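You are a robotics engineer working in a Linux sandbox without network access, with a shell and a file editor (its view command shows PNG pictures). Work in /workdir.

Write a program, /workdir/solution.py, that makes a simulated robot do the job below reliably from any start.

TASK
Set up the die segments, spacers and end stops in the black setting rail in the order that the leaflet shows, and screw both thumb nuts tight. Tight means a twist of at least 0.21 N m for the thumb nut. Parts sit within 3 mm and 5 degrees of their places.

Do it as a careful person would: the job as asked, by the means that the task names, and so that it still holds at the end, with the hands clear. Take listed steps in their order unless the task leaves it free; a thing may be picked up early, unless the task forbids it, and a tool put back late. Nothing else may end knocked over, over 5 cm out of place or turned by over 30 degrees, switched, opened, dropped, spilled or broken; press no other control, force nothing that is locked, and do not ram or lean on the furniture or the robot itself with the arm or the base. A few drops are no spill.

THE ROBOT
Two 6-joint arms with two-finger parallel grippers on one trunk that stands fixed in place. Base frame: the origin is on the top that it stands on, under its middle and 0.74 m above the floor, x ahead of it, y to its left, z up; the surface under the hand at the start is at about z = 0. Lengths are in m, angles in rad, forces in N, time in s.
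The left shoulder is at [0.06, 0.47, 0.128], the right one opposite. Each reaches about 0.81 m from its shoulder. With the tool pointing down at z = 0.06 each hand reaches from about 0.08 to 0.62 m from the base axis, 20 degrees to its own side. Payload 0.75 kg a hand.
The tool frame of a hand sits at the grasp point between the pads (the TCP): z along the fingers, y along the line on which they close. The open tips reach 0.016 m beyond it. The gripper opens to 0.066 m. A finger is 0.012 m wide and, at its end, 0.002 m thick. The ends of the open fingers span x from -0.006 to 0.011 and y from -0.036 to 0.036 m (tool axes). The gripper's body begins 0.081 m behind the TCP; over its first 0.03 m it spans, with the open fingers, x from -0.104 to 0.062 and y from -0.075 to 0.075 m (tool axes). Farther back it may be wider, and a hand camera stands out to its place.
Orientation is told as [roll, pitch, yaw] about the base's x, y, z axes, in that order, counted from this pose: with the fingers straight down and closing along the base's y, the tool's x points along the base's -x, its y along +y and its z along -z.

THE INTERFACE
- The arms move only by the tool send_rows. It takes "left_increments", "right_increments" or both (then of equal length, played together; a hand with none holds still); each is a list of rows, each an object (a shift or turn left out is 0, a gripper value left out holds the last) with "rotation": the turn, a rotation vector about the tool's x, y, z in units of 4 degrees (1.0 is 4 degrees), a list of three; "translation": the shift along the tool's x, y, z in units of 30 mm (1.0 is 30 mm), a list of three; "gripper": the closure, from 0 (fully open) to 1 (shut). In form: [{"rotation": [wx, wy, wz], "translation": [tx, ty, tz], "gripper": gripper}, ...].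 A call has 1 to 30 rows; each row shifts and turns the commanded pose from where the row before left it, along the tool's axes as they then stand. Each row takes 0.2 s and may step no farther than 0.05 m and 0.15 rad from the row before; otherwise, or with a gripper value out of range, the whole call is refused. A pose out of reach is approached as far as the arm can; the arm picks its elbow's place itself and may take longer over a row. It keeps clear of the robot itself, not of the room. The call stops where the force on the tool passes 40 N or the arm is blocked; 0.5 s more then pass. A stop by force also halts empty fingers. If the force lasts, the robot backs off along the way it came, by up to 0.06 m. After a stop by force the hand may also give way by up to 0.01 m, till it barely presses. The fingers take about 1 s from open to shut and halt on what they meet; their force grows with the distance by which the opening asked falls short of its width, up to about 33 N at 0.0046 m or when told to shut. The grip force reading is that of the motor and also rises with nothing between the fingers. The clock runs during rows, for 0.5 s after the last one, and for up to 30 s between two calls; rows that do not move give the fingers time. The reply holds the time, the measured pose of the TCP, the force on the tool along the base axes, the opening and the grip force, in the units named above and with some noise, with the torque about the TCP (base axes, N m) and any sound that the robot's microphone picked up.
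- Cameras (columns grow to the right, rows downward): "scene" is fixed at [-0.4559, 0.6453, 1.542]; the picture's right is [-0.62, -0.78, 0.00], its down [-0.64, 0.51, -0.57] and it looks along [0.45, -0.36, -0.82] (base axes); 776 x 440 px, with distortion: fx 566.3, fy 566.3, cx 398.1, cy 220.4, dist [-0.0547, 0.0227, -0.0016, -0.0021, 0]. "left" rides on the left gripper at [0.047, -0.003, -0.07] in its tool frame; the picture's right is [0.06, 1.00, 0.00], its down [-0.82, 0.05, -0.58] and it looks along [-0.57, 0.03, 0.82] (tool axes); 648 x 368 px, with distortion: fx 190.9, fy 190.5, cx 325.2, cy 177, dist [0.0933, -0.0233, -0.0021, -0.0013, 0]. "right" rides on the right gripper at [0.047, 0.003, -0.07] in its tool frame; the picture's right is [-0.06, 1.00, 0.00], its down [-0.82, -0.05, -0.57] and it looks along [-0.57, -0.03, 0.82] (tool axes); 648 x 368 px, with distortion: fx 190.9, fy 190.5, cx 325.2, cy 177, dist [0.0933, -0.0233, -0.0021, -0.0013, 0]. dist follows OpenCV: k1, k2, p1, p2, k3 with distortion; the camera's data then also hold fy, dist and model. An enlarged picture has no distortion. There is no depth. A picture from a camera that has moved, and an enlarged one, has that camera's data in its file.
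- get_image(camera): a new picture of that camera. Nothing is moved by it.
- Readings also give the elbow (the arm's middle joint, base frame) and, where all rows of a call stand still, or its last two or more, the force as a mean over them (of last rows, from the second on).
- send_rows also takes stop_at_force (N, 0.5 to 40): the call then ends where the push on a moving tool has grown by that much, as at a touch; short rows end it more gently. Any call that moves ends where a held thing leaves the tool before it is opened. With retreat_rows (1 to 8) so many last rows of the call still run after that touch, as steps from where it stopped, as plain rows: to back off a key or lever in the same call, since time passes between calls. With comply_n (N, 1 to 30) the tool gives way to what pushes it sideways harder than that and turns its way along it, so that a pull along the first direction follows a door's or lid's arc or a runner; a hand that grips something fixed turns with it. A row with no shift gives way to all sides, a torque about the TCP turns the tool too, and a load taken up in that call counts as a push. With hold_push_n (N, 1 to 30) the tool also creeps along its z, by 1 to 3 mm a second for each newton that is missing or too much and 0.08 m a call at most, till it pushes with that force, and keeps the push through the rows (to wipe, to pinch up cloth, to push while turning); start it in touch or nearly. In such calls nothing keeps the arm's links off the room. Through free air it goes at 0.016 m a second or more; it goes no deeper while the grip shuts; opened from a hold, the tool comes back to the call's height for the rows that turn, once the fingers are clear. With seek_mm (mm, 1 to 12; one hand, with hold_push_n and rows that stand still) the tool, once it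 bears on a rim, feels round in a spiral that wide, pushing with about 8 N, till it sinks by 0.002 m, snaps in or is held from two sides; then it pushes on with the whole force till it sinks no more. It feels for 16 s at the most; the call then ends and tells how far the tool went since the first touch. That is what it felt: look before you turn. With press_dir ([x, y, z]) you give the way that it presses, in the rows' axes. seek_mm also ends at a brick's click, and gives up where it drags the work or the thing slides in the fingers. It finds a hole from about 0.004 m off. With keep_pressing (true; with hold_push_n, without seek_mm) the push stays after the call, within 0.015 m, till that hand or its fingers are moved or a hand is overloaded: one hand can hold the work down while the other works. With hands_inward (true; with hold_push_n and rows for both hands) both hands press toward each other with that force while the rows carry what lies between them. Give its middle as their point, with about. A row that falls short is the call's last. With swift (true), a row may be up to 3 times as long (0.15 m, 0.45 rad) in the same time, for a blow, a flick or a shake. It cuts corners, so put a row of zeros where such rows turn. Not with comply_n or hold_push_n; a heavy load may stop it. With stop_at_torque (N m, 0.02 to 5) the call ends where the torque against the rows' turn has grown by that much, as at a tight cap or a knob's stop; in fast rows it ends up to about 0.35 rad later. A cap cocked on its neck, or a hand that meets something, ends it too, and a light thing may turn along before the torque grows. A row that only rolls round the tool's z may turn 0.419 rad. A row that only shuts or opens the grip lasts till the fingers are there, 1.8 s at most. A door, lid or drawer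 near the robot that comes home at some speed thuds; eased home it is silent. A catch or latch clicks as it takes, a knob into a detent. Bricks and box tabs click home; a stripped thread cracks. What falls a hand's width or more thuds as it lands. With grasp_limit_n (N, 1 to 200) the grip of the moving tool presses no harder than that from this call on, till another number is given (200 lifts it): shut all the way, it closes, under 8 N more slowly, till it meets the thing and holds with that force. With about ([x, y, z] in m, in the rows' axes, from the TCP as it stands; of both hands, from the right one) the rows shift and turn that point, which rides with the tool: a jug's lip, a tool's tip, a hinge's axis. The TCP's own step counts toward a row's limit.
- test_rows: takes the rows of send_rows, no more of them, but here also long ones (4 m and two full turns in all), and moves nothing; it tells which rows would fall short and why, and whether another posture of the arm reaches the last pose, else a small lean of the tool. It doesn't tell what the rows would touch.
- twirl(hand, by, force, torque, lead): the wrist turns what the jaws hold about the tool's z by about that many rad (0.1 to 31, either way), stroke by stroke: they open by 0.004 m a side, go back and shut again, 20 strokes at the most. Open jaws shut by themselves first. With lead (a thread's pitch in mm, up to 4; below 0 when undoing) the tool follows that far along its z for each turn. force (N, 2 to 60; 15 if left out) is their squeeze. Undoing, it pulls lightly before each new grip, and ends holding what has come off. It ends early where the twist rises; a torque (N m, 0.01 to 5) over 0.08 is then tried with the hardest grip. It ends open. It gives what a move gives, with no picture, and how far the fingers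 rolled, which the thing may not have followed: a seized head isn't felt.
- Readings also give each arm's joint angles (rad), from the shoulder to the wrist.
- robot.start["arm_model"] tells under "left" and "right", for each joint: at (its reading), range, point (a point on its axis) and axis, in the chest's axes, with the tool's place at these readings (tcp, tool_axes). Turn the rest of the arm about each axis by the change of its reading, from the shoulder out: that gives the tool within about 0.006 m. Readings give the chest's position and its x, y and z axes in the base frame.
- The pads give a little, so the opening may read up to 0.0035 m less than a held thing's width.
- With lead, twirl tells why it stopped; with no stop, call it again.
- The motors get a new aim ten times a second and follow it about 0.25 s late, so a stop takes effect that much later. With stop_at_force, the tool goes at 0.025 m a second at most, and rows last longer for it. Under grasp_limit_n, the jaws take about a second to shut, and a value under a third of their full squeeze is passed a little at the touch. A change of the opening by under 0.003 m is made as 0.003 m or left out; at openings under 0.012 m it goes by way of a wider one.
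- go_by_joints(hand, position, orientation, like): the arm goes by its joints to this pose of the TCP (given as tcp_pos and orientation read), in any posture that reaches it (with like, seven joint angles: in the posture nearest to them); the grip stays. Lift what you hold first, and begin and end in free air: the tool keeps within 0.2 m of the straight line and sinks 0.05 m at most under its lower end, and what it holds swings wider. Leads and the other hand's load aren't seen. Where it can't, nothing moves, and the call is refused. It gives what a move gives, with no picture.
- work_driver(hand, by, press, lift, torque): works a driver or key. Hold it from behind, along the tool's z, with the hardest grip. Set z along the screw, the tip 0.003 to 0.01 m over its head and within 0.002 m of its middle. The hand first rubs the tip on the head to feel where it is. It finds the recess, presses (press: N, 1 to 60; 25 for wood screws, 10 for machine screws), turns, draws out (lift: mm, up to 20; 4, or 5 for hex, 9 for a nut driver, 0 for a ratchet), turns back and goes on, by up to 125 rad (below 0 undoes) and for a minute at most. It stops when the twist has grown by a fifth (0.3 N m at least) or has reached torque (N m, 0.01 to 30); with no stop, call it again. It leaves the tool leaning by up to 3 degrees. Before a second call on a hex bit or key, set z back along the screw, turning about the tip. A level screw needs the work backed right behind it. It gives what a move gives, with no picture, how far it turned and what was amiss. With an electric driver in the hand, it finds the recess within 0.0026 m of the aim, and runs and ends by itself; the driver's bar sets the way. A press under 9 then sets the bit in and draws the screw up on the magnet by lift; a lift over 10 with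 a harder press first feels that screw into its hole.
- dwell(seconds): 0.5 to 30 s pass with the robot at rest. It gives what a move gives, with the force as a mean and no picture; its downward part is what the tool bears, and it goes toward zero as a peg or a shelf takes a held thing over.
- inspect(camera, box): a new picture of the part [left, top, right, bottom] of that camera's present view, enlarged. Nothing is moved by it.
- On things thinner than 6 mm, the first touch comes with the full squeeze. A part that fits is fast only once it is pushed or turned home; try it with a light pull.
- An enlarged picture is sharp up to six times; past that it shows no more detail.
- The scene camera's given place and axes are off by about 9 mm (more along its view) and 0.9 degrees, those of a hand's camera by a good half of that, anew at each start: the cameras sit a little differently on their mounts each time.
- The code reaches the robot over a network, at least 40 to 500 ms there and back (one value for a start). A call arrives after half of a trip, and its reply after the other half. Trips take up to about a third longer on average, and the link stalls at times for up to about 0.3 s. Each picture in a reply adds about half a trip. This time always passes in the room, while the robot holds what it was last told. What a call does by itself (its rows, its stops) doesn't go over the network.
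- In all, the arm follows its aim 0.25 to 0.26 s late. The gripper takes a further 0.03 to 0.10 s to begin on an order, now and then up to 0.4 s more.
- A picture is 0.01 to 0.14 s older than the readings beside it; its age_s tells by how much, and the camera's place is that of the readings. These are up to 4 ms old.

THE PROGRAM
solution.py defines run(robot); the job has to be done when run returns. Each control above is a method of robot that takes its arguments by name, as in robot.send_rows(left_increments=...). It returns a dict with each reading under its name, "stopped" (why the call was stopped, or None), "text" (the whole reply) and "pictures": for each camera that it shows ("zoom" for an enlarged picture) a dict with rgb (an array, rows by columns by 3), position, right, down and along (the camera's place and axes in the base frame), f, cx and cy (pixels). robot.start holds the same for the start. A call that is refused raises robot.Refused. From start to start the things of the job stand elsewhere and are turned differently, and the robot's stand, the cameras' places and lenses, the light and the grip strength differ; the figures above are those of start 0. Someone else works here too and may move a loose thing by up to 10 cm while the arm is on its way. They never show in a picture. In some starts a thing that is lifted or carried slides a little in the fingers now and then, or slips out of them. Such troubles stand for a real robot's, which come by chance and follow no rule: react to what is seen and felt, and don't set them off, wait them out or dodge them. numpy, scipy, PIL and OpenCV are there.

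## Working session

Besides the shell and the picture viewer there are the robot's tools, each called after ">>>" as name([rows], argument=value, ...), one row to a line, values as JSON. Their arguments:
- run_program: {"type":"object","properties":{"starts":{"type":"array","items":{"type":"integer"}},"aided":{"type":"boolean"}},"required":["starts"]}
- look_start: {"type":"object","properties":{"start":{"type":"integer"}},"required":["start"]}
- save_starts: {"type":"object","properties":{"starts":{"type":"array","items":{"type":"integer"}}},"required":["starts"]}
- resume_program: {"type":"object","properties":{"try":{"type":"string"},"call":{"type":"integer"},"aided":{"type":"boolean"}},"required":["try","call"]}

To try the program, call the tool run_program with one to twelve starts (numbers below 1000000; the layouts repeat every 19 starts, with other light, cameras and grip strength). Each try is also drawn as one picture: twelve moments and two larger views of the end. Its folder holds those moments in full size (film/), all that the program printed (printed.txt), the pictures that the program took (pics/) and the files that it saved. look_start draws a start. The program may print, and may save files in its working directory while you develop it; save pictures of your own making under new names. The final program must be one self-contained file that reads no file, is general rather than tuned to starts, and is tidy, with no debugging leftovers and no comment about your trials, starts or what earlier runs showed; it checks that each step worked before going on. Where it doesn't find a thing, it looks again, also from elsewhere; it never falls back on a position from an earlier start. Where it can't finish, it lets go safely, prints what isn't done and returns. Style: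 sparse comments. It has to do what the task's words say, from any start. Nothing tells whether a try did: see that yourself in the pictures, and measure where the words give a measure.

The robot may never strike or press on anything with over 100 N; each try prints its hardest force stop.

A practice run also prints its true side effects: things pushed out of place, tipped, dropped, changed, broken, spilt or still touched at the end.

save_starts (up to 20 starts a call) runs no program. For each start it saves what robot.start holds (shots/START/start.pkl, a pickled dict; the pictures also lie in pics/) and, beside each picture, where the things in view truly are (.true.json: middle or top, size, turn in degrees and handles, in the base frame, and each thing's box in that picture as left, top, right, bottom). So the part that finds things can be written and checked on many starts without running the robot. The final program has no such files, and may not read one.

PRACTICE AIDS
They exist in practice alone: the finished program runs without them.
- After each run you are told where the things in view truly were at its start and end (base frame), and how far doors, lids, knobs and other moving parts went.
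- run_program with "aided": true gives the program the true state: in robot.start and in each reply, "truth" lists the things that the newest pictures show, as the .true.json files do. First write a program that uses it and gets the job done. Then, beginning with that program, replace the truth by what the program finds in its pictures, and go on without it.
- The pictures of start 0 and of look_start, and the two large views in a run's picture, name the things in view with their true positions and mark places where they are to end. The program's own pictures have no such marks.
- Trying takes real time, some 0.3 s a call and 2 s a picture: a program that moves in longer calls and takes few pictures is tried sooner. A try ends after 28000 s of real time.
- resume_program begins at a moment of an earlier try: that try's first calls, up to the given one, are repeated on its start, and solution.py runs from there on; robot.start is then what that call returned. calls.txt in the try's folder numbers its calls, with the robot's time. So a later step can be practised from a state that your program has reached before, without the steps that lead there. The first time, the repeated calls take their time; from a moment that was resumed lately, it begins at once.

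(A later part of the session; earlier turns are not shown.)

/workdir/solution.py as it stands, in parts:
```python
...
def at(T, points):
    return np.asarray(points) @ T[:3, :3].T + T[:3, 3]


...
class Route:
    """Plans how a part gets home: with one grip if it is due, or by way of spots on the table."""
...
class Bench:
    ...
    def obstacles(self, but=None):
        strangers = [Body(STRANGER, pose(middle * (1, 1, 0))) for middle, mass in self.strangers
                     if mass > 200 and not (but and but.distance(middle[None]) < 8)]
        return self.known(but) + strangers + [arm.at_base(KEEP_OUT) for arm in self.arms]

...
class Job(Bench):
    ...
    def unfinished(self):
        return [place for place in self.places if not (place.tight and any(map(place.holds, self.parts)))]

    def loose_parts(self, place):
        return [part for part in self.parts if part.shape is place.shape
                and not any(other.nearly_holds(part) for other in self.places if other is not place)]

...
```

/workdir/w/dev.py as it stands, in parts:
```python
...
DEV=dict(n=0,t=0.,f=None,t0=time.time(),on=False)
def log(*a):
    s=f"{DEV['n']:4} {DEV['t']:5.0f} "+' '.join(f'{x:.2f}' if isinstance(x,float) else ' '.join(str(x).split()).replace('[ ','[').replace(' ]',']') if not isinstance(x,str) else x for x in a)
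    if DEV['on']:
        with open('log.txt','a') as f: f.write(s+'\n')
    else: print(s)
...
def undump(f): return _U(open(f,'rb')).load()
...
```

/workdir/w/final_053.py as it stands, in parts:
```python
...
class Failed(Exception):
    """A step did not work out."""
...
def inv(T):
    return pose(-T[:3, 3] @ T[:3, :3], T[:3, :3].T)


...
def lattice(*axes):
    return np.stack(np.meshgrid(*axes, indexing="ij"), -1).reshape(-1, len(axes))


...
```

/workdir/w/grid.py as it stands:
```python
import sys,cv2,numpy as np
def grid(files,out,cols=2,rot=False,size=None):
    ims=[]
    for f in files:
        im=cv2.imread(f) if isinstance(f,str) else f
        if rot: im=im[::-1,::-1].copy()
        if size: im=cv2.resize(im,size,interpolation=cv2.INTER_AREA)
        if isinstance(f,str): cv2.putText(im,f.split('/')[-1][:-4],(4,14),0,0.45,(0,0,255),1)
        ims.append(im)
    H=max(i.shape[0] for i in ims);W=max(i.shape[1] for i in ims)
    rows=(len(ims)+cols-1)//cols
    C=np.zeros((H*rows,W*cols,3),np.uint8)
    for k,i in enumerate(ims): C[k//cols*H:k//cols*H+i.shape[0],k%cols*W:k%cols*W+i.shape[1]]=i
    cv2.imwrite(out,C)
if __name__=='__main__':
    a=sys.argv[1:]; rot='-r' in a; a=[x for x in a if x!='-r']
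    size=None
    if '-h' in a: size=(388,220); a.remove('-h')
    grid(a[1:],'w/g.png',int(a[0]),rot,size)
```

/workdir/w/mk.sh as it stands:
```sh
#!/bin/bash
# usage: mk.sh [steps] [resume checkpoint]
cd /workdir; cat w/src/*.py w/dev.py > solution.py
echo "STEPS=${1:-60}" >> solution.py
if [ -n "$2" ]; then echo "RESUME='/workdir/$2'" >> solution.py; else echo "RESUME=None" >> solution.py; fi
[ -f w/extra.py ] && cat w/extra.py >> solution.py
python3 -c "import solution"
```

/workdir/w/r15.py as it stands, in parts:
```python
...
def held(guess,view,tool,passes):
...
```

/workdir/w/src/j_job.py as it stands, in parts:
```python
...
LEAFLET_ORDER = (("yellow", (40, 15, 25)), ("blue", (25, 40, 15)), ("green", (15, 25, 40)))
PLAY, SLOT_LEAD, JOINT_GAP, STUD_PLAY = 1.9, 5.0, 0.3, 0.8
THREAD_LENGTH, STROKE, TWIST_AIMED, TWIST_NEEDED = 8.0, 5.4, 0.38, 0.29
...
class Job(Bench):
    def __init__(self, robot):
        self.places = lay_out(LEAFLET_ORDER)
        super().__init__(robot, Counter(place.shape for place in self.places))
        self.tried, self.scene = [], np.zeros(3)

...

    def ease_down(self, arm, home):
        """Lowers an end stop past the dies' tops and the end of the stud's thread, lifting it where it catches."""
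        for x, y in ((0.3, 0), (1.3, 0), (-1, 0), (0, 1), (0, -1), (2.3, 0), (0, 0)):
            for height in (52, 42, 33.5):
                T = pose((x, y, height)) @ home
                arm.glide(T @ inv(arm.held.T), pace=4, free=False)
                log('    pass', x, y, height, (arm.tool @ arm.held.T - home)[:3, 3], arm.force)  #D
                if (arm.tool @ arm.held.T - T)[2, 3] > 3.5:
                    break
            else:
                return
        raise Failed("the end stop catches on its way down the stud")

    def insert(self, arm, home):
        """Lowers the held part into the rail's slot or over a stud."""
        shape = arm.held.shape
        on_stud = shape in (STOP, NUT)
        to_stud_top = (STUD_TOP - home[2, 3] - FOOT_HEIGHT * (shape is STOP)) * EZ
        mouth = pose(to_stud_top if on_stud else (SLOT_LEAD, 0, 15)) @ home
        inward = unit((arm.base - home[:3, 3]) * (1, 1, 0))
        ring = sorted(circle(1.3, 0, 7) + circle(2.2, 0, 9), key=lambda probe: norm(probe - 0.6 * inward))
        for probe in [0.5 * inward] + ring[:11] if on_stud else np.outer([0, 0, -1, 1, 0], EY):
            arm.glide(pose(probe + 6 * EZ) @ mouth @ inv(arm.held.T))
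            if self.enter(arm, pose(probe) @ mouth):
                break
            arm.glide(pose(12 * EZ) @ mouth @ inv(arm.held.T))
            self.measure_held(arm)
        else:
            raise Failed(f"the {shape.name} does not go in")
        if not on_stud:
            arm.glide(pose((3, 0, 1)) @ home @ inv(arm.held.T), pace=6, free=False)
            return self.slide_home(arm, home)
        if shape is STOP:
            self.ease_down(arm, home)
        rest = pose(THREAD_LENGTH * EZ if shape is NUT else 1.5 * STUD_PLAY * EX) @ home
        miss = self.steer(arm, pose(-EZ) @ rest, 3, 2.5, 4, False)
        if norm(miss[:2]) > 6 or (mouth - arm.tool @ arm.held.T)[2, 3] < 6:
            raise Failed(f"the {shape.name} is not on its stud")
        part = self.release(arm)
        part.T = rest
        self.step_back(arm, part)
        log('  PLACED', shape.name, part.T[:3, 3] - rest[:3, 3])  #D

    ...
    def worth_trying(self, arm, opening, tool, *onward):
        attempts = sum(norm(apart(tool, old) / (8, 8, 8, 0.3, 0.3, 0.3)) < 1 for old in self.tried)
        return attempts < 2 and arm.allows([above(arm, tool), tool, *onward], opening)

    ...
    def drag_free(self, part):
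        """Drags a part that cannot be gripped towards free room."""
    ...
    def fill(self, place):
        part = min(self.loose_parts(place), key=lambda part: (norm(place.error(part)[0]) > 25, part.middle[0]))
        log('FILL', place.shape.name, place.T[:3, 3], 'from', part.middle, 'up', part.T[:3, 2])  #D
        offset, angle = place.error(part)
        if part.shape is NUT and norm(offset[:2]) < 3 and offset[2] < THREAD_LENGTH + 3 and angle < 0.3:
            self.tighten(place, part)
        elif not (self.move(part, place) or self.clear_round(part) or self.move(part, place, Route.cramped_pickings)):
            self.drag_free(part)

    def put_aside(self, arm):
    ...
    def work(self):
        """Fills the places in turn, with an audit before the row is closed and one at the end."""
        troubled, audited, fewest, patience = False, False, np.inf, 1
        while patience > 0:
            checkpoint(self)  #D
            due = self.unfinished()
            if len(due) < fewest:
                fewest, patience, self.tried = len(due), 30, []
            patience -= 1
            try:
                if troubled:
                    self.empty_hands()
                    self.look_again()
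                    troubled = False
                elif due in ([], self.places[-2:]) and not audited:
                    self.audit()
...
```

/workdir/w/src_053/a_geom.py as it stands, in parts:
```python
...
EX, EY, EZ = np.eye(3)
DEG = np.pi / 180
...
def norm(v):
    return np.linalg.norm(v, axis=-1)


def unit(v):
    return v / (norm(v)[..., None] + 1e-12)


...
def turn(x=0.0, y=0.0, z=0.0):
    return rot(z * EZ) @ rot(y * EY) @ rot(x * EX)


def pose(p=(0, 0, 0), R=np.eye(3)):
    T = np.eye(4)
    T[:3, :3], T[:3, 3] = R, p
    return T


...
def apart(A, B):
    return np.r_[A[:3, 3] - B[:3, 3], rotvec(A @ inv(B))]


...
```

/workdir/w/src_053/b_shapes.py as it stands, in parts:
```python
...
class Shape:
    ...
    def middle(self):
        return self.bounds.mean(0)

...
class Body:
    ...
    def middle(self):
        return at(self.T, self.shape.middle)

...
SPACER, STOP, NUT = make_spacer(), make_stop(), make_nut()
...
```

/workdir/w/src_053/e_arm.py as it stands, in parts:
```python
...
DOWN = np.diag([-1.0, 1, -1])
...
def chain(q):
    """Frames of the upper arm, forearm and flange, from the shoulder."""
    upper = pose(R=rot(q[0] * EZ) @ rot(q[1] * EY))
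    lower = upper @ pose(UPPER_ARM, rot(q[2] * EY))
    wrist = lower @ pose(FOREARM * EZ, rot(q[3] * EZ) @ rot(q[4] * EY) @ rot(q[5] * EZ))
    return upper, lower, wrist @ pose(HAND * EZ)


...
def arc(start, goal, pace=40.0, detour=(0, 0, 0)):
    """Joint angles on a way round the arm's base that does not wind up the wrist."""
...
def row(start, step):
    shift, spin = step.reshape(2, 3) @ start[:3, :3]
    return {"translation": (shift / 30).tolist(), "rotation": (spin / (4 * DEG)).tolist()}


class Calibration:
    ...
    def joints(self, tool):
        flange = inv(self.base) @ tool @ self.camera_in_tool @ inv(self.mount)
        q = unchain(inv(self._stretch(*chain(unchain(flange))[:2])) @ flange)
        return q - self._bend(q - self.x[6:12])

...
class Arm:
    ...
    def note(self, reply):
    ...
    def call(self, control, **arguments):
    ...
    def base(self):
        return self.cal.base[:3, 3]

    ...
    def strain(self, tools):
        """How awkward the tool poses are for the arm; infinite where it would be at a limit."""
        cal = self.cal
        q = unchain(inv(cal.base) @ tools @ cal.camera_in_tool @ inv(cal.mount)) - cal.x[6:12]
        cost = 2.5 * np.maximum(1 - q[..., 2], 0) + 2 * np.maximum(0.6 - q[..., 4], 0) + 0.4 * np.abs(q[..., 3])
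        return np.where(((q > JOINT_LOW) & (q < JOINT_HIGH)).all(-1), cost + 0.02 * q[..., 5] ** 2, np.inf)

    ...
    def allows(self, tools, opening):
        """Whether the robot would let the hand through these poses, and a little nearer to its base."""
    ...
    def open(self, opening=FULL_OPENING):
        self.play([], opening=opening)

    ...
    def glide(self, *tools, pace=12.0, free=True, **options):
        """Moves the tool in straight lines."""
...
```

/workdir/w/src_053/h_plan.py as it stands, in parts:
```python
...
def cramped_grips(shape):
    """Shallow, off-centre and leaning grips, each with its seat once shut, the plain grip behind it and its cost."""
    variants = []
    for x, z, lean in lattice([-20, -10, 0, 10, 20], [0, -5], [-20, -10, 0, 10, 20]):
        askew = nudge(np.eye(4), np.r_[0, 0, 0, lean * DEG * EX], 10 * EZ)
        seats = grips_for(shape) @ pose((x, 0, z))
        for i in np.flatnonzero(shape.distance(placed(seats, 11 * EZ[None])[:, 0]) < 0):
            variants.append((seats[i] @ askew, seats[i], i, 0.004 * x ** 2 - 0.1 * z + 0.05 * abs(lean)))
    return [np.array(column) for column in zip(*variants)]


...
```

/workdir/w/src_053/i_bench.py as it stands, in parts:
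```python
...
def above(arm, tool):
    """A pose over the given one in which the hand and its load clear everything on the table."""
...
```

```bash
cd /workdir && grep -n "PEDESTAL\b.*=\|KEEP_OUT\b.*=" -A2 w/final_053.py | head -12; sed -n '/    def strain/,/    def eased/p' w/final_053.py; sed -n '/    def allows/,/^$/p' w/final_053.py; grep -n "^LIMITS\|^LOW\|^JOINT\|^UPPER\|^FORE" -A1 w/final_053.py | head
```

```text
329:PEDESTAL = Shape("arm base").hull(circle(117, 0, 8) + circle(117, 10, 8))
330-PEDESTAL.hull(circle(68, 0) + circle(68, 80)).hull(circle(55, 0) + circle(55, 160))
331:KEEP_OUT = Shape("room round an arm's base").hull(circle(108, 0, 24) + circle(108, 84, 24))
332-STRANGER = Shape("unknown thing").hull(circle(25, 0, 8) + circle(25, 60, 8))
333-TABLE = np.array([[-600, -420], [600, 380]])
    def strain(self, tools):
        """How awkward the tool poses are for the arm; infinite where it would be at a limit."""
        cal = self.cal
        q = unchain(inv(cal.base) @ tools @ cal.camera_in_tool @ inv(cal.mount)) - cal.x[6:12]
        cost = 2.5 * np.maximum(1 - q[..., 2], 0) + 2 * np.maximum(0.6 - q[..., 4], 0) + 0.4 * np.abs(q[..., 3])
        return np.where(((q > JOINT_LOW) & (q < JOINT_HIGH)).all(-1), cost + 0.02 * q[..., 5] ** 2, np.inf)

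    def eased(self, tool):
    def allows(self, tools, opening):
        """Whether the robot would let the hand through these poses, and a little nearer to its base."""
        inward = (self.base - np.array(tools)[:, :3, 3]) * (1, 1, 0)
        if norm(inward).min() > 190:
            return True
        if abs(self.opening - opening) > 3:
            self.open(opening)
        goals = [self.cal.joints(pose(5 * unit(way)) @ tool) for way, tool in zip(inward, tools)]
        path = [self.command] + [self.shoulder @ chain(q)[2] for q in arc(self.q, goals[0])[::4] + goals]
        rows = [row(start, apart(end, start)) for start, end in zip(path, path[1:])]
        return "would fall short" not in self.call("test_rows", **{self.side + "_increments": rows})["text"]

780:UPPER_ARM, FOREARM, HAND = np.array([59.55, 0, 300]), 300.0, 199.7
781-DOWN = np.diag([-1.0, 1, -1])
782:JOINT_LOW = np.array([-2.0, -1.5, 0.52, -1.5, 0.3, -2.85])
783:JOINT_HIGH = np.array([2.0, 1.18, 2.9, 1.5, 2.12, 2.85])
784-FULL_OPENING = 66.0
785:UPPER_LINK = Shape("upper arm").box((-30, 30), (-45, 45), (0, 300)).box((-30, 90), (-45, 45), (260, 335))
786:LOWER_LINK = Shape("forearm").box((-30, 30), (-40, 40), (0, 320))
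787-PALM = Shape("palm").box((-40, 40), (-78, 78), (-125, -60)).box((-108, 35), (-35, 35), (-220, -100))
```

```bash
cd /workdir && sed -n '442,600p' runs/060_start540/log.txt | grep -v "CHECKPOINT\|stock\|cannot be" | cut -c1-210 | head -40; grep -n "test_rows" runs/060_start540/calls.log | head -2; ls runs/060_start540/pics | grep png | sort -n | awk -F_ '$1>555 && $1<590' | tr '\n' ' '
```

```text
1132  1179   DRAG right [374.2 -187.8 32.7] [0.3 -0.3 -0.9] [-44.1 -8.8 0.]
1135  1204     settle [0. -1.9 -10.4] [-1. -0.3 -0.1] [-1.4 43.8 10.6 5.2 -38.6 -1.7] [2. 0. 5.]
1136  1206     settle [-0.8 -0. -0.6] [-0.3 -0. -0.1] [-0.3 7.2 -2.9 3.4 -0.3 -0.4] [0.9 0.6 3.7]
1139  1216   ANCHOR right False [2.1 0.6 5.2 1. -0.9 -0.2]
1148  1230     identify thumb nut [384.1 -203.4 9.] up [0. 0. 1.] sup 0.88 paint 1.76 merit 14387 rival 0.70 upright
1148  1230 FILL thumb nut [159.8 0. 74.] from [384.1 -203.4 9.] up [0. 0. 1.]
1323  1317 FILL thumb nut [159.8 0. 74.] from [384.1 -203.4 9.] up [0. 0. 1.]
1497  1401 FILL thumb nut [159.8 0. 74.] from [384.1 -203.4 9.] up [0. 0. 1.]
1672  1487 FILL thumb nut [159.8 0. 74.] from [384.1 -203.4 9.] up [0. 0. 1.]
1846  1570 FILL thumb nut [159.8 0. 74.] from [384.1 -203.4 9.] up [0. 0. 1.]
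2021  1656 FILL thumb nut [159.8 0. 74.] from [384.1 -203.4 9.] up [0. 0. 1.]
2195  1740 FILL thumb nut [159.8 0. 74.] from [384.1 -203.4 9.] up [0. 0. 1.]
2370  1827 FILL thumb nut [159.8 0. 74.] from [384.1 -203.4 9.] up [0. 0. 1.]
2544  1910 FILL thumb nut [159.8 0. 74.] from [384.1 -203.4 9.] up [0. 0. 1.]
2719  1998 FILL thumb nut [159.8 0. 74.] from [384.1 -203.4 9.] up [0. 0. 1.]
2893  2082 FILL thumb nut [159.8 0. 74.] from [384.1 -203.4 9.] up [0. 0. 1.]
3057  2100 TROUBLE no more headway is made
3059  2158 END ['thumb nut']
516:516 869.5 right test_rows [161.07, 3.6, 100.19] q [0.7547, 0.232, 1.7039, -0.0381, 1.1861, 2.2934] c [0.7576, 0.2139, 1.695, -0.0425, 1.1947, 2.2972] w 42.4 None F [0.2, 1.6, -3.3]
534:534 906.9 right test_rows [251.23, -108.59, 152.42] q [0.7503, -0.0278, 1.9068, 0.0157, 1.6231, 2.4015] c [0.7545, -0.0102, 1.9055, 0.0146, 1.6244, 2.4156] w 51.6 None F [-2.3, -1.4, -0.1]
562_zoom.png 568_right.png 571_zoom.png 574_right.png 575_zoom.png 577_right.png 578_zoom.png 580_right.png 581_zoom.png 
```

View /workdir/runs/060_start540/pics/577_right.png

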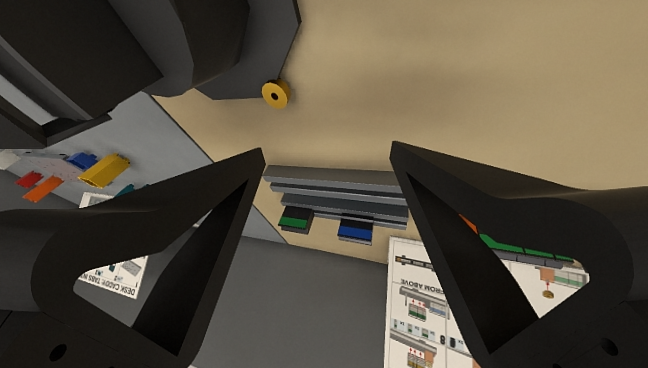

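```bash
cd /workdir && sed -n '1133,1140p' runs/060_start540/calls.log | sed 's/ q \[.*\] w/ w/' | cut -c1-170
cat > w/extra.py <<'E'
def probe(job):
    arm=job.arms[1]; nut=[p for p in job.parts if p.shape is NUT and p.middle[2]<20][0]
    out=unit((nut.middle-arm.base)*(1,1,0)); head=np.arctan2(out[1],out[0]); base=arm.base*(1,1,0)
    print('r',norm((nut.middle-base)[:2]),'head',head/DEG)
    shown=[]
    def ok(tool):
        if not np.isfinite(arm.strain(tool)): return None
        goals=[arm.cal.joints(t) for t in (above(arm,tool),tool)]
        path=[arm.command]+[arm.shoulder@chain(q)[2] for q in arc(arm.q,goals[0])[::4]+goals]
        t=arm.call('test_rows',right_increments=[row(a,apart(b,a)) for a,b in zip(path,path[1:])])['text']
        if 'would fall short' in t and not shown: shown.append(1); print(t[:600])
        return 'would fall short' not in t
    for opening,ztip in ((36,4),(8,18)):
        arm.open(opening)
        for yaw in (0,90,180):
            res=[]
            for lean in (-15,0,15,30,45,60):
                R=turn(z=head)@turn(y=lean*DEG)@turn(z=yaw*DEG)@DOWN
                lo,hi=70,198
                while hi-lo>2:
                    r=(lo+hi)/2; a=ok(pose(base+r*out+ztip*EZ,R)@pose(-16*EZ))
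                    if a: hi=r
                    else: lo=r; why=a
                res.append(f"{lean}:{hi:.0f}{'j' if why is None else ''}")
            print(opening,'yaw',yaw,*res)
def run(robot):
    DEV.update(robot=robot,on=True); job=undump(RESUME)
    for a in job.arms: a.note(robot.start)
    probe(job)
E
w/mk.sh 60 runs/060_start540/c0532.pk
```

```text
1133 1200.2 right send_rows [375.75, -186.43, 139.99] w 65.6 0.1 F [3.1, 0.7, 0.5]
1134 1201.9 right send_rows [376.2, -185.48, 139.71] w 8.4 0.1 F [3.5, 3.9, 1.4]
1135 1204.4 right send_rows [374.17, -186.2, 48.19] w 8.4 0.0 F [2.0, 0.0, 5.0]
1136 1205.6 right send_rows [374.94, -187.85, 38.34] w 8.4 0.1 F [0.9, 0.6, 3.7]
1137 1210.8 right send_rows [331.48, -195.41, 25.89] w 8.4 0.0 F [-3.4, -4.5, 1.8]
1138 1214.8 right send_rows [329.04, -194.98, 135.15] w 8.4 0.0 F [-1.2, 1.0, -5.3]
1139 1215.9 right go_by_joints [330.51, -195.88, 136.97] w 8.4 0.1 F [1.6, 1.3, -4.1]
1140 1218.6 right send_rows [343.34, -221.97, 172.92] w 66.0 0.0 F [3.5, 4.4, 3.2]
```

>>> resume_program(try="060_start540", call=532, aided=true)

```text
start 540: the program ran to its end; ended at 945 s after 142 calls; force stops 0; side effects: none; picture: runs/061_start540/film.png
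truly, at the start (base frame, m): end stop middle [0.317, 0.412, 0.047], turned -90.0 degrees; long yellow die segment middle [0.26, -0.085, 0.031], turned -109.0 degrees; short yellow die segment middle [0.317, 0.349, 0.044], turned -90.0 degrees; middle yellow die segment middle [0.314, 0.495, 0.031], turned 139.0 degrees; spacer block middle [0.356, 0.295, 0.028], turned 3.0 degrees; middle blue die segment middle [0.241, -0.284, 0.031], turned -6.0 degrees; long blue die segment middle [0.252, 0.286, 0.031], turned 12.0 degrees; short blue die segment middle [0.402, 0.371, 0.044], turned -90.0 degrees; spacer block middle [0.235, -0.215, 0.022], turned 151.0 degrees; short green die segment middle [0.318, -0.408, 0.044], turned -90.0 degrees; middle green die segment middle [0.171, -0.158, 0.031], turned -122.0 degrees; long green die segment middle [0.471, -0.038, 0.031], turned -147.0 degrees; end stop middle [0.318, -0.472, 0.047], turned -90.0 degrees; thumb nut middle [0.118, 0.111, 0.009], turned -54.0 degrees; thumb nut middle [0.201, -0.359, 0.009], turned 28.0 degrees; longest yellow die segment middle [0.402, 0.302, 0.044], turned -90.0 degrees
truly, at the end (base frame, m): end stop middle [0.36, 0.13, 0.047], turned -90.0 degrees; long yellow die segment middle [0.36, 0.091, 0.044], turned 90.0 degrees; short yellow die segment middle [0.36, 0.064, 0.044], turned -90.0 degrees; middle yellow die segment middle [0.36, 0.044, 0.044], turned -90.0 degrees; spacer block middle [0.36, 0.021, 0.035], turned -90.0 degrees; middle blue die segment middle [0.36, -0.002, 0.044], turned -90.0 degrees; long blue die segment middle [0.36, -0.035, 0.044], turned 90.0 degrees; short blue die segment middle [0.36, -0.063, 0.044], turned 90.0 degrees; end stop middle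 [0.361, -0.19, 0.047], turned -90.0 degrees; thumb nut middle [0.36, 0.13, 0.083], turned -45.0 degrees; thumb nut middle [0.157, -0.414, 0.009], turned 31.0 degrees; longest blue die segment middle [0.403, -0.337, 0.044], turned -90.0 degrees; longest green die segment middle [0.403, -0.46, 0.044], turned -90.0 degrees; longest yellow die segment middle [0.402, 0.302, 0.044], turned -90.0 degrees; leaflet middle [0.614, -0.066, 0.133], turned -90.0 degrees
r 109.71058704933645 head 120.98758138148976
right hand would fall short: row 8 (row 8: the arm would meet the robot's body; short by 0.008 m and 0.0 rad; no clear posture reaches the last pose from here; it does with the tool turned by [-0.244, 0.052, -0.052] rad about the base axes)
36 yaw 0 -15:188 0:136 15:118 30:118 45:118 60:118
36 yaw 90 -15:198 0:160 15:142 30:132 45:130 60:126
36 yaw 180 -15:198j 0:198j 15:198j 30:198j 45:198j 60:198j
8 yaw 0 -15:154 0:136 15:118 30:118 45:118 60:118
8 yaw 90 -15:162 0:144 15:128 30:120 45:120 60:118
8 yaw 180 -15:198j 0:198j 15:198j 30:198j 45:198j 60:198j
```

```bash
cd /workdir && cp w/final_053.py solution.py && sed -n '/    def call/,/    def strain/p' w/final_053.py | head -30; sed -n '/    def anchor/,/    def follow/p' w/final_053.py | head -48; grep -n "PAD_DEPTH.*=" w/final_053.py | head -1; export OMP_NUM_THREADS=1 OPENBLAS_NUM_THREADS=1; cat > w/t11.py <<'E'
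exec(open('/workdir/w/lib.py').read())
job=undump('/workdir/runs/060_start540/c0532.pk'); place=job.unfinished()[0]; part=job.loose_parts(place)[0]
route=Route(job.arms,part.shape,place.T,job.obstacles(part))
for pk in (Route.pickings,Route.cramped_pickings):
    out=[]; t=time.time()
    for arm,grip,seat in itertools.islice(pk(route,part.T),60):
        T=part.T@grip
        out.append(f"{norm((at(T,16*EZ)-arm.base)[:2]):.0f}/{np.arccos(-T[2,2])/DEG:.0f}/{at(T,16*EZ)[2]:.0f}")
    print(len(out),' '.join(out),time.time()-t)
E
python3 w/t11.py
```

```text
    def call(self, control, **arguments):
        try:
            reply = getattr(self.robot, control)(**arguments)
        except self.robot.Refused as refusal:
            self.command, self.adrift = self.read, True
            raise Failed(f"{control} was refused: {refusal}") from None
        self.note(reply)
        self.other.note(reply)
        return reply

    @property
    def tool(self):
        return self.cal.tool(self.q)

    @property
    def base(self):
        return self.cal.base[:3, 3]

    def at_base(self, shape):
        return Body(shape, pose(self.base * (1, 1, 0)))

    def strain(self, tools):
    def anchor(self):
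        """States the commanded pose outright, since a stop leaves it known only roughly."""
        command = self.command
        angles = Rotation.from_matrix(command[:3, :3] @ DOWN).as_euler("xyz")
        with suppress(Failed):
            reply = self.call("go_by_joints", hand=self.side, position=(command[:3, 3] / 1000).tolist(),
                              orientation=angles.tolist(), like=self.posture)
            self.adrift = bool(reply["stopped"])
            command = self.read if self.adrift else command
        self.command = command

    def play(self, commands, rest=0, opening=None, **options):
        """Sends the arm through these joint angles; slowly after a stop and where it is nearly stretched."""
        rows = []
        for q in commands:
            goal = self.shoulder @ chain(bent(q, 0.47))[2]
            step, elbow = apart(goal, self.command), unchain(inv(self.shoulder) @ self.command)[2]
            flex = abs(q[2] - elbow) / max(min(q[2], elbow) - 0.2, 0.2)
            count = int(max(norm(step[:3]) / (12 if self.adrift else 48), norm(step[3:]) / 0.145, flex / 0.22)) + 1
            for _ in range(count):
                rows.append(row(self.command, step / count))
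                self.command = nudge(self.command, step / count, self.command[:3, 3])
            self.command = goal
        if opening is not None:
            rows = rows or [{}]
            rows[0]["gripper"] = float(np.clip(1 - opening / FULL_OPENING, 0, 1))
        self.send(rows + [{"translation": [0, 0, 0]}] * rest, **options)

    def allows(self, tools, opening):
        """Whether the robot would let the hand through these poses, and a little nearer to its base."""
        inward = (self.base - np.array(tools)[:, :3, 3]) * (1, 1, 0)
        if norm(inward).min() > 190:
            return True
        if abs(self.opening - opening) > 3:
            self.open(opening)
        goals = [self.cal.joints(pose(5 * unit(way)) @ tool) for way, tool in zip(inward, tools)]
        path = [self.command] + [self.shoulder @ chain(q)[2] for q in arc(self.q, goals[0])[::4] + goals]
        rows = [row(start, apart(end, start)) for start, end in zip(path, path[1:])]
        return "would fall short" not in self.call("test_rows", **{self.side + "_increments": rows})["text"]

    def open(self, opening=FULL_OPENING):
        self.play([], opening=opening)

    def shut(self, force=200):
        self.play([], 1, opening=0, grasp_limit_n=force)

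    def roll(self, angle, pace=0.4, **options):
        count = int(abs(angle) / pace) + 1
1233:PAD_DEPTH, NUT_OFFSET, CARRY_HEIGHT, FAR, REGRIP_COST = 8.0, 2.0, 112.0, 30.0, 2.5
0  2.999664783477783
6 117/23/9 117/32/7 118/10/10 118/15/10 117/20/9 117/28/9 0.5795590877532959
```

```bash
cd /workdir && sed -n '/    def send/,/    def anchor/p' w/final_053.py | head -22; python3 - <<'E'
def sub(p,old,new):
    s=open(p).read(); assert s.count(old)==1,(old,s.count(old)); open(p,'w').write(s.replace(old,new))
J,A,H='w/src/j_job.py','w/src/e_arm.py','w/src/h_plan.py'
sub(A,'''    def allows(self, tools, opening):
        """Whether the robot would let the hand through these poses, and a little nearer to its base."""''','''    def allows(self, tools, opening, margin):
        """Whether the robot would let the hand through these poses, and nearer to its base by the margin."""''')
sub(A,'pose(5 * unit(way))','pose(margin * unit(way))')
sub(J,'*onward], opening)','*onward], opening, self.margin)')
sub(J,'self.tried, self.scene = [], np.zeros(3)','self.tried, self.margin, self.scene = [], BASE_MARGIN, np.zeros(3)')
sub(J,'fewest, patience, self.tried = len(due), 30, []','fewest, patience, self.tried, self.margin = len(due), 30, [], BASE_MARGIN')
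sub(J,'PLAY, SLOT_LEAD, JOINT_GAP, STUD_PLAY = 1.9, 5.0, 0.3, 0.8','PLAY, SLOT_LEAD, JOINT_GAP, STUD_PLAY, BASE_MARGIN = 1.9, 5.0, 0.3, 0.8, 5.0')
sub(J,'''            self.drag_free(part)
''','''            self.margin *= 0.6
            self.drag_free(part)
''')
sub(H,'lattice([-20, -10, 0, 10, 20], [0, -5], [-20, -10, 0, 10, 20])','lattice([-20, -13, -10, 0, 10, 13, 20], [0, -5], [-20, -10, 0, 10, 20])')
s=open(J).read()
a=s.index('    def ease_down'); b=s.index('    def insert(self')
s=s[:a]+'''    def ease_down(self, arm, home):
        """Lowers an end stop past the dies' tops and the end of the stud's thread, lifting it where it catches."""
        lead = np.zeros(2)
        for aim in ((0.2, 0), (0.2, 0), (0.9, 0), (-0.7, 0), (0, 0.7), (0, -0.7), (1.6, 0), (0, 0)):
            for height in (52, 42, 33.5):
                arm.glide(pose((*(aim + lead), height)) @ home @ inv(arm.held.T), pace=4, free=False)
                offset = (arm.tool @ arm.held.T - home)[:3, 3] - (*aim, height)
                log('    pass', aim, lead, height, offset, arm.force)  #D
                if offset[2] > 3.5:
                    break
                lead = np.clip(lead - 0.6 * offset[:2], -2.5, 2.5)
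            else:
                return
        raise Failed("the end stop catches on its way down the stud")

'''+s[b:]
open(J,'w').write(s)
E
rm w/extra.py; export OMP_NUM_THREADS=1 OPENBLAS_NUM_THREADS=1; python3 w/t11.py; w/mk.sh 24 runs/060_start540/c0532.pk
```

```text
    def send(self, rows, **options):
        """Plays rows; tells whether the torque stopped them. After a stop they count from the measured pose."""
        for i in range(0, len(rows), 30):
            reply = self.call("send_rows", **{self.side + "_increments": rows[i:i + 30]}, **options)
            stopped = reply["stopped"] or ("out of reach" if "out of reach" in reply["text"] else None)
            if stopped:
                self.command, self.adrift = self.read, True
                self.friction.trim[:, 0] = 0
                self.friction.forget(0.006)
                if "stop_at_torque" in options and "torque" in stopped:
                    return True
                raise Failed(f"the {self.side} arm: {stopped}")
        return False

    def anchor(self):
0  3.29473614692688
11 117/23/9 120/23/8 117/32/7 118/10/10 118/23/8 118/15/10 121/10/10 117/20/9 118/32/6 119/32/6 117/28/9 0.8880372047424316
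```

>>> resume_program(try="060_start540", call=532, aided=true)

```text
start 540: the program ran to its end; ended at 1872 s after 1458 calls; force stops 0; side effects: none; picture: runs/062_start540/film.png
truly, at the start (base frame, m): end stop middle [0.317, 0.412, 0.047], turned -90.0 degrees; long yellow die segment middle [0.26, -0.085, 0.031], turned -109.0 degrees; short yellow die segment middle [0.317, 0.349, 0.044], turned -90.0 degrees; middle yellow die segment middle [0.314, 0.495, 0.031], turned 139.0 degrees; spacer block middle [0.356, 0.295, 0.028], turned 3.0 degrees; middle blue die segment middle [0.241, -0.284, 0.031], turned -6.0 degrees; long blue die segment middle [0.252, 0.286, 0.031], turned 12.0 degrees; short blue die segment middle [0.402, 0.371, 0.044], turned -90.0 degrees; spacer block middle [0.235, -0.215, 0.022], turned 151.0 degrees; short green die segment middle [0.318, -0.408, 0.044], turned -90.0 degrees; middle green die segment middle [0.171, -0.158, 0.031], turned -122.0 degrees; long green die segment middle [0.471, -0.038, 0.031], turned -147.0 degrees; end stop middle [0.318, -0.472, 0.047], turned -90.0 degrees; thumb nut middle [0.118, 0.111, 0.009], turned -54.0 degrees; thumb nut middle [0.201, -0.359, 0.009], turned 28.0 degrees; longest yellow die segment middle [0.402, 0.302, 0.044], turned -90.0 degrees
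truly, at the end (base frame, m): end stop middle [0.36, 0.13, 0.047], turned -90.0 degrees; long yellow die segment middle [0.36, 0.091, 0.044], turned 90.0 degrees; short yellow die segment middle [0.36, 0.064, 0.044], turned -90.0 degrees; middle yellow die segment middle [0.36, 0.044, 0.044], turned -90.0 degrees; spacer block middle [0.36, 0.021, 0.035], turned -90.0 degrees; middle blue die segment middle [0.36, -0.002, 0.044], turned -90.0 degrees; long blue die segment middle [0.36, -0.035, 0.044], turned 90.0 degrees; short blue die segment middle [0.36, -0.063, 0.044], turned 90.0 degrees; spacer block middle [0.36, -0.08, 0.035], turned -90.0 degrees; short green die segment middle [0.36, -0.098, 0.044], turned -90.0 degrees; middle green die segment middle [0.36, -0.118, 0.044], turned -90.0 degrees; long green die segment middle [0.36, -0.151, 0.044], turned -90.0 degrees; end stop middle [0.361, -0.19, 0.047], turned -90.0 degrees; thumb nut middle [0.36, 0.13, 0.083], turned -45.0 degrees; thumb nut middle [0.141, -0.426, 0.009], turned 50.0 degrees; longest green die segment middle [0.403, -0.46, 0.044], turned -90.0 degrees
```

```bash
cd /workdir && cp w/final_053.py solution.py; grep -v "CHECKPOINT\|stock\|ANCHOR" runs/062_start540/log.txt | cut -c1-170 | head -44; tail -2 runs/062_start540/log.txt
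```

```text
 532     0 FILL thumb nut [159.8 0. 74.] from [384.2 -203.4 9.6] up [-0. 0. 1.]
 555   929   DRAG right [376.9 -188.2 33.6] [0.2 -0.3 -0.9] [-37.4 25. 0.]
 558   937   STOP send_rows None time: 937.3 | left_tcp_pos: [0.3266, 0.5873, 0.2355] | left_orientation: [0.005, -0.019, -0.173] | left_wrist_force: [0.1, 0.4, 0.3] | le
 558   937 TROUBLE the right arm: out of reach
 570   956 FILL thumb nut [159.8 0. 74.] from [384.2 -203.4 9.6] up [-0. 0. 1.]
 752   989 TROUBLE the thumb nut cannot be reached
 763  1060 FILL thumb nut [159.8 0. 74.] from [384.2 -203.4 9.6] up [-0. 0. 1.]
 918  1091   DRAG right [366.4 -197.2 32.7] [0.5 -0.1 -0.9] [-37.4 -25. 0.]
 921  1140   STOP send_rows None time: 1140.2 | left_tcp_pos: [0.3265, 0.5872, 0.2357] | left_orientation: [0.005, -0.019, -0.171] | left_wrist_force: [-0.9, 0.1, 0.2] | 
 921  1140 TROUBLE the right arm: out of reach
 933  1160 FILL thumb nut [159.8 0. 74.] from [384.2 -203.4 9.6] up [-0. 0. 1.]
1115  1191 TROUBLE the thumb nut cannot be reached
1126  1261 FILL thumb nut [159.8 0. 74.] from [384.2 -203.4 9.6] up [-0. 0. 1.]
1204  1292   DRAG right [374.2 -187.8 32.7] [0.3 -0.3 -0.9] [-44.1 -8.8 0.]
1207  1317   STOP send_rows None time: 1316.8 | left_tcp_pos: [0.3265, 0.5872, 0.2357] | left_orientation: [0.005, -0.019, -0.171] | left_wrist_force: [-1.0, 1.0, 0.2] | 
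1207  1317 TROUBLE the right arm: out of reach
1219  1335 FILL thumb nut [159.8 0. 74.] from [384.2 -203.4 9.6] up [-0. 0. 1.]
1297  1365   DRAG right [374.2 -187.8 32.7] [0.3 -0.3 -0.9] [-44.1 -8.8 0.]
1300  1393   STOP send_rows None time: 1393.2 | left_tcp_pos: [0.3265, 0.5872, 0.2357] | left_orientation: [0.005, -0.019, -0.171] | left_wrist_force: [-0.3, 0.5, 0.6] | 
1300  1393 TROUBLE the right arm: out of reach
1312  1412 FILL thumb nut [159.8 0. 74.] from [384.2 -203.4 9.6] up [-0. 0. 1.]
1490  1443 TROUBLE the thumb nut cannot be reached
1501  1512 FILL thumb nut [159.8 0. 74.] from [384.2 -203.4 9.6] up [-0. 0. 1.]
1524  1540   DRAG right [376.9 -188.2 33.6] [0.2 -0.3 -0.9] [-37.4 25. 0.]
1527  1547   STOP send_rows None time: 1546.9 | left_tcp_pos: [0.3265, 0.5872, 0.2357] | left_orientation: [0.005, -0.019, -0.171] | left_wrist_force: [-0.1, 0.1, 0.5] | 
1527  1547 TROUBLE the right arm: out of reach
1539  1566 FILL thumb nut [159.8 0. 74.] from [384.2 -203.4 9.6] up [-0. 0. 1.]
1681  1594 TROUBLE the thumb nut cannot be reached
1692  1651 FILL thumb nut [159.8 0. 74.] from [384.2 -203.4 9.6] up [-0. 0. 1.]
1811  1677   DRAG right [366.4 -197.2 32.7] [0.5 -0.1 -0.9] [-37.4 -25. 0.]
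1814  1715     settle [-0.1 0.4 -6.9] [0.1 0.2 0.1] [-0.5 20.9 10.3 -3.6 -34.8 5.8] [1.2 1.2 4.2]
1815  1716     settle [-0. 0.3 -0.2] [0.1 0.2 0.1] [-0.7 -2.8 2. -0.9 -3.7 -2.2] [1.1 0.8 3.5]
1827  1740     identify thumb nut [384.3 -203.4 9.1] up [0. 0. 1.] sup 0.90 paint 1.77 merit 14706 rival 0.69 upright
1827  1740 FILL thumb nut [159.8 0. 74.] from [384.3 -203.4 9.1] up [0. 0. 1.]
1956  1760 TROUBLE the thumb nut cannot be reached
1967  1817 FILL thumb nut [159.8 0. 74.] from [384.3 -203.4 9.1] up [0. 0. 1.]
1971  1825   picking right cost 6.16 grip z [0.3 -0.2 -0.9] y [-0.8 -0.5 -0.2] CRAMPED [-5.9 10.5 11.9]
1976  1833     refit thumb nut n 188 sup 0.98 moved [0.1 0.3 0.2] [0.1 -0.1 0.1] at [384.4 -203.1 9.3]
1976  1833     settle [-0.4 1.2 -3.5] [0.1 -0.1 0.1] [1.1 15.6 2. -3.5 -16.8 3.6] [0.3 -0.6 3.]
1977  1835     settle [-0.2 -0.6 -0.6] [-0.1 -0. 0.1] [2.5 2.7 0.9 1. -1.7 -0.1] [0.6 1.9 4.4]
1978  1837   gripped 0.00 25.00
1979  1838 TROUBLE the fingers missed the thumb nut
1989  1856     identify thumb nut [396.1 -219.5 9.3] up [0. 0. 1.] sup 0.92 paint 1.48 merit 13808 rival 0.60 upright
1989  1856 FILL thumb nut [159.8 0. 74.] from [396.1 -219.5 9.3] up [0. 0. 1.]
1989  1856 TROUBLE steps
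1990  1872 END ['thumb nut']
```

```bash
cd /workdir && cp w/src_053/e_arm.py w/src_053/h_plan.py w/src/ && python3 - <<'E'
def sub(p,new,old):
    s=open(p).read(); assert s.count(old)==1,(old,s.count(old)); open(p,'w').write(s.replace(old,new))
J='w/src/j_job.py'
sub(J,'*onward], opening)','*onward], opening, self.margin)')
sub(J,'self.tried, self.scene = [], np.zeros(3)','self.tried, self.margin, self.scene = [], BASE_MARGIN, np.zeros(3)')
sub(J,'fewest, patience, self.tried = len(due), 30, []','fewest, patience, self.tried, self.margin = len(due), 30, [], BASE_MARGIN')
sub(J,'PLAY, SLOT_LEAD, JOINT_GAP, STUD_PLAY = 1.9, 5.0, 0.3, 0.8','PLAY, SLOT_LEAD, JOINT_GAP, STUD_PLAY, BASE_MARGIN = 1.9, 5.0, 0.3, 0.8, 5.0')
sub(J,'','''            self.margin *= 0.6
''')
E
diff -r w/src_053 w/src; w/mk.sh 60
```

```text
diff -r w/src_053/j_job.py w/src/j_job.py
227a228,242
>     def ease_down(self, arm, home):
>         """Lowers an end stop past the dies' tops and the end of the stud's thread, lifting it where it catches."""
>         lead = np.zeros(2)
>         for aim in ((0.2, 0), (0.2, 0), (0.9, 0), (-0.7, 0), (0, 0.7), (0, -0.7), (1.6, 0), (0, 0)):
>             for height in (52, 42, 33.5):
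>                 arm.glide(pose((*(aim + lead), height)) @ home @ inv(arm.held.T), pace=4, free=False)
>                 offset = (arm.tool @ arm.held.T - home)[:3, 3] - (*aim, height)
>                 log('    pass', aim, lead, height, offset, arm.force)  #D
>                 if offset[2] > 3.5:
>                     break
>                 lead = np.clip(lead - 0.6 * offset[:2], -2.5, 2.5)
>             else:
>                 return
>         raise Failed("the end stop catches on its way down the stud")
> 
246a262,263
>         if shape is STOP:
>             self.ease_down(arm, home)
```

>>> run_program(starts=[540,544,547,410], aided=true)

```text
start 540: the program ran to its end; ended at 1127 s after 672 calls; force stops 0; side effects: none; picture: runs/063_start540/film.png
truly, at the start (base frame, m): end stop middle [0.317, 0.412, 0.047], turned -90.0 degrees; long yellow die segment middle [0.26, -0.085, 0.031], turned -109.0 degrees; short yellow die segment middle [0.317, 0.349, 0.044], turned -90.0 degrees; middle yellow die segment middle [0.314, 0.495, 0.031], turned 139.0 degrees; spacer block middle [0.356, 0.295, 0.028], turned 3.0 degrees; middle blue die segment middle [0.241, -0.284, 0.031], turned -6.0 degrees; long blue die segment middle [0.252, 0.286, 0.031], turned 12.0 degrees; short blue die segment middle [0.402, 0.371, 0.044], turned -90.0 degrees; spacer block middle [0.235, -0.215, 0.022], turned 151.0 degrees; short green die segment middle [0.318, -0.408, 0.044], turned -90.0 degrees; middle green die segment middle [0.171, -0.158, 0.031], turned -122.0 degrees; long green die segment middle [0.471, -0.038, 0.031], turned -147.0 degrees; end stop middle [0.318, -0.472, 0.047], turned -90.0 degrees; thumb nut middle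 [0.118, 0.111, 0.009], turned -54.0 degrees; thumb nut middle [0.201, -0.359, 0.009], turned 28.0 degrees; longest yellow die segment middle [0.402, 0.302, 0.044], turned -90.0 degrees
truly, at the end (base frame, m): end stop middle [0.36, 0.13, 0.047], turned -90.0 degrees; long yellow die segment middle [0.36, 0.091, 0.044], turned 90.0 degrees; short yellow die segment middle [0.36, 0.064, 0.044], turned 90.0 degrees; middle yellow die segment middle [0.36, 0.044, 0.044], turned 90.0 degrees; spacer block middle [0.36, 0.021, 0.035], turned 90.0 degrees; middle blue die segment middle [0.36, -0.001, 0.044], turned -90.0 degrees; long blue die segment middle [0.36, -0.034, 0.044], turned 90.0 degrees; short blue die segment middle [0.36, -0.061, 0.044], turned 90.0 degrees; spacer block middle [0.36, -0.079, 0.035], turned -90.0 degrees; short green die segment middle [0.36, -0.097, 0.044], turned 90.0 degrees; middle green die segment middle [0.36, -0.119, 0.044], turned -90.0 degrees; long green die segment middle [0.36, -0.151, 0.044], turned -90.0 degrees; end stop middle [0.36, -0.19, 0.047], turned 90.0 degrees; thumb nut middle [0.36, 0.13, 0.083], turned -74.0 degrees; thumb nut middle [0.36, -0.19, 0.083], turned 2.0 degrees; longest green die segment middle [0.403, -0.46, 0.044], turned -90.0 degrees

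start 544: the program ran to its end; ended at 1118 s after 784 calls; force stops 0; side effects: none; picture: runs/063_start544/film.png
truly, at the start (base frame, m): end stop middle [0.317, 0.412, 0.047], turned -90.0 degrees; long yellow die segment middle [0.379, 0.508, 0.031], turned 148.0 degrees; short yellow die segment middle [0.317, 0.349, 0.044], turned -90.0 degrees; middle yellow die segment middle [0.272, -0.025, 0.031], turned -137.0 degrees; spacer block middle [0.237, 0.36, 0.022], turned -120.0 degrees; middle blue die segment middle [0.429, -0.063, 0.031], turned 93.0 degrees; long blue die segment middle [0.263, 0.089, 0.012], turned 90.0 degrees; short blue die segment middle [0.402, 0.371, 0.044], turned -90.0 degrees; spacer block middle [0.263, -0.172, 0.01], turned 73.0 degrees; short green die segment middle [0.318, -0.408, 0.044], turned -90.0 degrees; middle green die segment middle [0.267, -0.226, 0.031], turned 45.0 degrees; long green die segment middle [0.183, -0.014, 0.031], turned 127.0 degrees; end stop middle [0.318, -0.472, 0.047], turned -90.0 degrees; thumb nut middle [0.192, -0.139, 0.009], turned -111.0 degrees; thumb nut middle [0.261, -0.127, 0.009], turned -24.0 degrees; longest yellow die segment middle [0.402, 0.302, 0.044], turned -90.0 degrees
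truly, at the end (base frame, m): end stop middle [0.36, 0.129, 0.047], turned -90.0 degrees; long yellow die segment middle [0.36, 0.091, 0.044], turned 90.0 degrees; short yellow die segment middle [0.36, 0.064, 0.044], turned -90.0 degrees; middle yellow die segment middle [0.36, 0.044, 0.044], turned -90.0 degrees; spacer block middle [0.36, 0.021, 0.035], turned 90.0 degrees; middle blue die segment middle [0.36, -0.002, 0.044], turned 90.0 degrees; long blue die segment middle [0.36, -0.034, 0.044], turned 90.0 degrees; short blue die segment middle [0.36, -0.062, 0.044], turned -90.0 degrees; spacer block middle [0.36, -0.079, 0.035], turned -90.0 degrees; short green die segment middle [0.36, -0.097, 0.044], turned -90.0 degrees; middle green die segment middle [0.36, -0.117, 0.044], turned 90.0 degrees; long green die segment middle [0.36, -0.151, 0.044], turned -90.0 degrees; end stop middle [0.36, -0.19, 0.047], turned -90.0 degrees; thumb nut middle [0.36, -0.19, 0.083], turned -158.0 degrees; thumb nut middle [0.36, 0.13, 0.083], turned -28.0 degrees; longest green die segment middle [0.403, -0.46, 0.044], turned -90.0 degrees

start 547: the program ran to its end; ended at 1042 s after 684 calls; force stops 0; side effects: none; picture: runs/063_start547/film.png
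truly, at the start (base frame, m): end stop middle [0.317, 0.412, 0.047], turned -90.0 degrees; long yellow die segment middle [0.211, 0.332, 0.031], turned 144.0 degrees; short yellow die segment middle [0.317, 0.349, 0.044], turned -90.0 degrees; middle yellow die segment middle [0.261, 0.413, 0.031], turned 156.0 degrees; spacer block middle [0.359, 0.316, 0.028], turned -133.0 degrees; middle blue die segment middle [0.324, -0.559, 0.031], turned 82.0 degrees; long blue die segment middle [0.262, 0.09, 0.031], turned -78.0 degrees; short blue die segment middle [0.402, 0.371, 0.044], turned -90.0 degrees; spacer block middle [0.362, -0.412, 0.028], turned 150.0 degrees; short green die segment middle [0.318, -0.408, 0.044], turned -90.0 degrees; middle green die segment middle [0.455, -0.436, 0.031], turned 82.0 degrees; long green die segment middle [0.265, -0.147, 0.031], turned -153.0 degrees; end stop middle [0.318, -0.472, 0.047], turned -90.0 degrees; thumb nut middle [0.437, -0.039, 0.009], turned -151.0 degrees; thumb nut middle [0.099, -0.106, 0.009], turned 145.0 degrees; longest blue die segment middle [0.403, -0.337, 0.044], turned -90.0 degrees
truly, at the end (base frame, m): end stop middle [0.36, 0.129, 0.047], turned -90.0 degrees; long yellow die segment middle [0.36, 0.091, 0.044], turned 90.0 degrees; short yellow die segment middle [0.36, 0.064, 0.044], turned -90.0 degrees; middle yellow die segment middle [0.36, 0.044, 0.044], turned 90.0 degrees; spacer block middle [0.36, 0.021, 0.035], turned 90.0 degrees; middle blue die segment middle [0.36, -0.001, 0.044], turned 90.0 degrees; long blue die segment middle [0.36, -0.034, 0.044], turned -90.0 degrees; short blue die segment middle [0.36, -0.061, 0.044], turned -90.0 degrees; spacer block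 middle [0.36, -0.079, 0.035], turned -90.0 degrees; short green die segment middle [0.36, -0.097, 0.044], turned -90.0 degrees; middle green die segment middle [0.36, -0.118, 0.044], turned 90.0 degrees; long green die segment middle [0.36, -0.151, 0.044], turned 90.0 degrees; end stop middle [0.361, -0.19, 0.047], turned -90.0 degrees; thumb nut middle [0.36, 0.13, 0.083], turned 124.0 degrees; thumb nut middle [0.36, -0.19, 0.083], turned 156.0 degrees; longest green die segment middle [0.403, -0.46, 0.044], turned -90.0 degrees

start 410: the program ran to its end; ended at 939 s after 666 calls; force stops 0; side effects: none; picture: runs/063_start410/film.png
truly, at the start (base frame, m): end stop middle [0.317, 0.412, 0.047], turned -90.0 degrees; long yellow die segment middle [0.419, 0.061, 0.031], turned 71.0 degrees; short yellow die segment middle [0.317, 0.349, 0.044], turned -90.0 degrees; middle yellow die segment middle [0.501, 0.43, 0.031], turned 150.0 degrees; spacer block middle [0.288, 0.173, 0.022], turned 101.0 degrees; middle blue die segment middle [0.476, -0.314, 0.031], turned -78.0 degrees; long blue die segment middle [0.452, -0.042, 0.031], turned 2.0 degrees; short blue die segment middle [0.402, 0.371, 0.044], turned -90.0 degrees; spacer block middle [0.454, -0.448, 0.022], turned 38.0 degrees; short green die segment middle [0.318, -0.408, 0.044], turned -90.0 degrees; middle green die segment middle [0.267, -0.507, 0.031], turned 1.0 degrees; long green die segment middle [0.241, -0.226, 0.031], turned 101.0 degrees; end stop middle [0.318, -0.472, 0.047], turned -90.0 degrees; thumb nut middle [0.215, -0.11, 0.009], turned 134.0 degrees; thumb nut middle [0.283, -0.06, 0.009], turned 118.0 degrees; longest blue die segment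 middle [0.403, -0.337, 0.044], turned -90.0 degrees
truly, at the end (base frame, m): end stop middle [0.36, 0.13, 0.047], turned -90.0 degrees; long yellow die segment middle [0.36, 0.091, 0.044], turned 90.0 degrees; short yellow die segment middle [0.36, 0.063, 0.044], turned -90.0 degrees; middle yellow die segment middle [0.36, 0.043, 0.044], turned 90.0 degrees; spacer block middle [0.36, 0.02, 0.035], turned 90.0 degrees; middle blue die segment middle [0.36, -0.003, 0.044], turned -90.0 degrees; long blue die segment middle [0.36, -0.035, 0.044], turned 90.0 degrees; short blue die segment middle [0.36, -0.063, 0.044], turned -90.0 degrees; spacer block middle [0.36, -0.08, 0.035], turned -90.0 degrees; short green die segment middle [0.36, -0.098, 0.044], turned -90.0 degrees; middle green die segment middle [0.36, -0.118, 0.044], turned 90.0 degrees; long green die segment middle [0.36, -0.152, 0.044], turned -90.0 degrees; end stop middle [0.36, -0.19, 0.047], turned 90.0 degrees; thumb nut middle [0.36, -0.19, 0.083], turned 116.0 degrees; thumb nut middle [0.36, 0.13, 0.083], turned 140.0 degrees; longest green die segment middle [0.403, -0.46, 0.044], turned -90.0 degrees
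```

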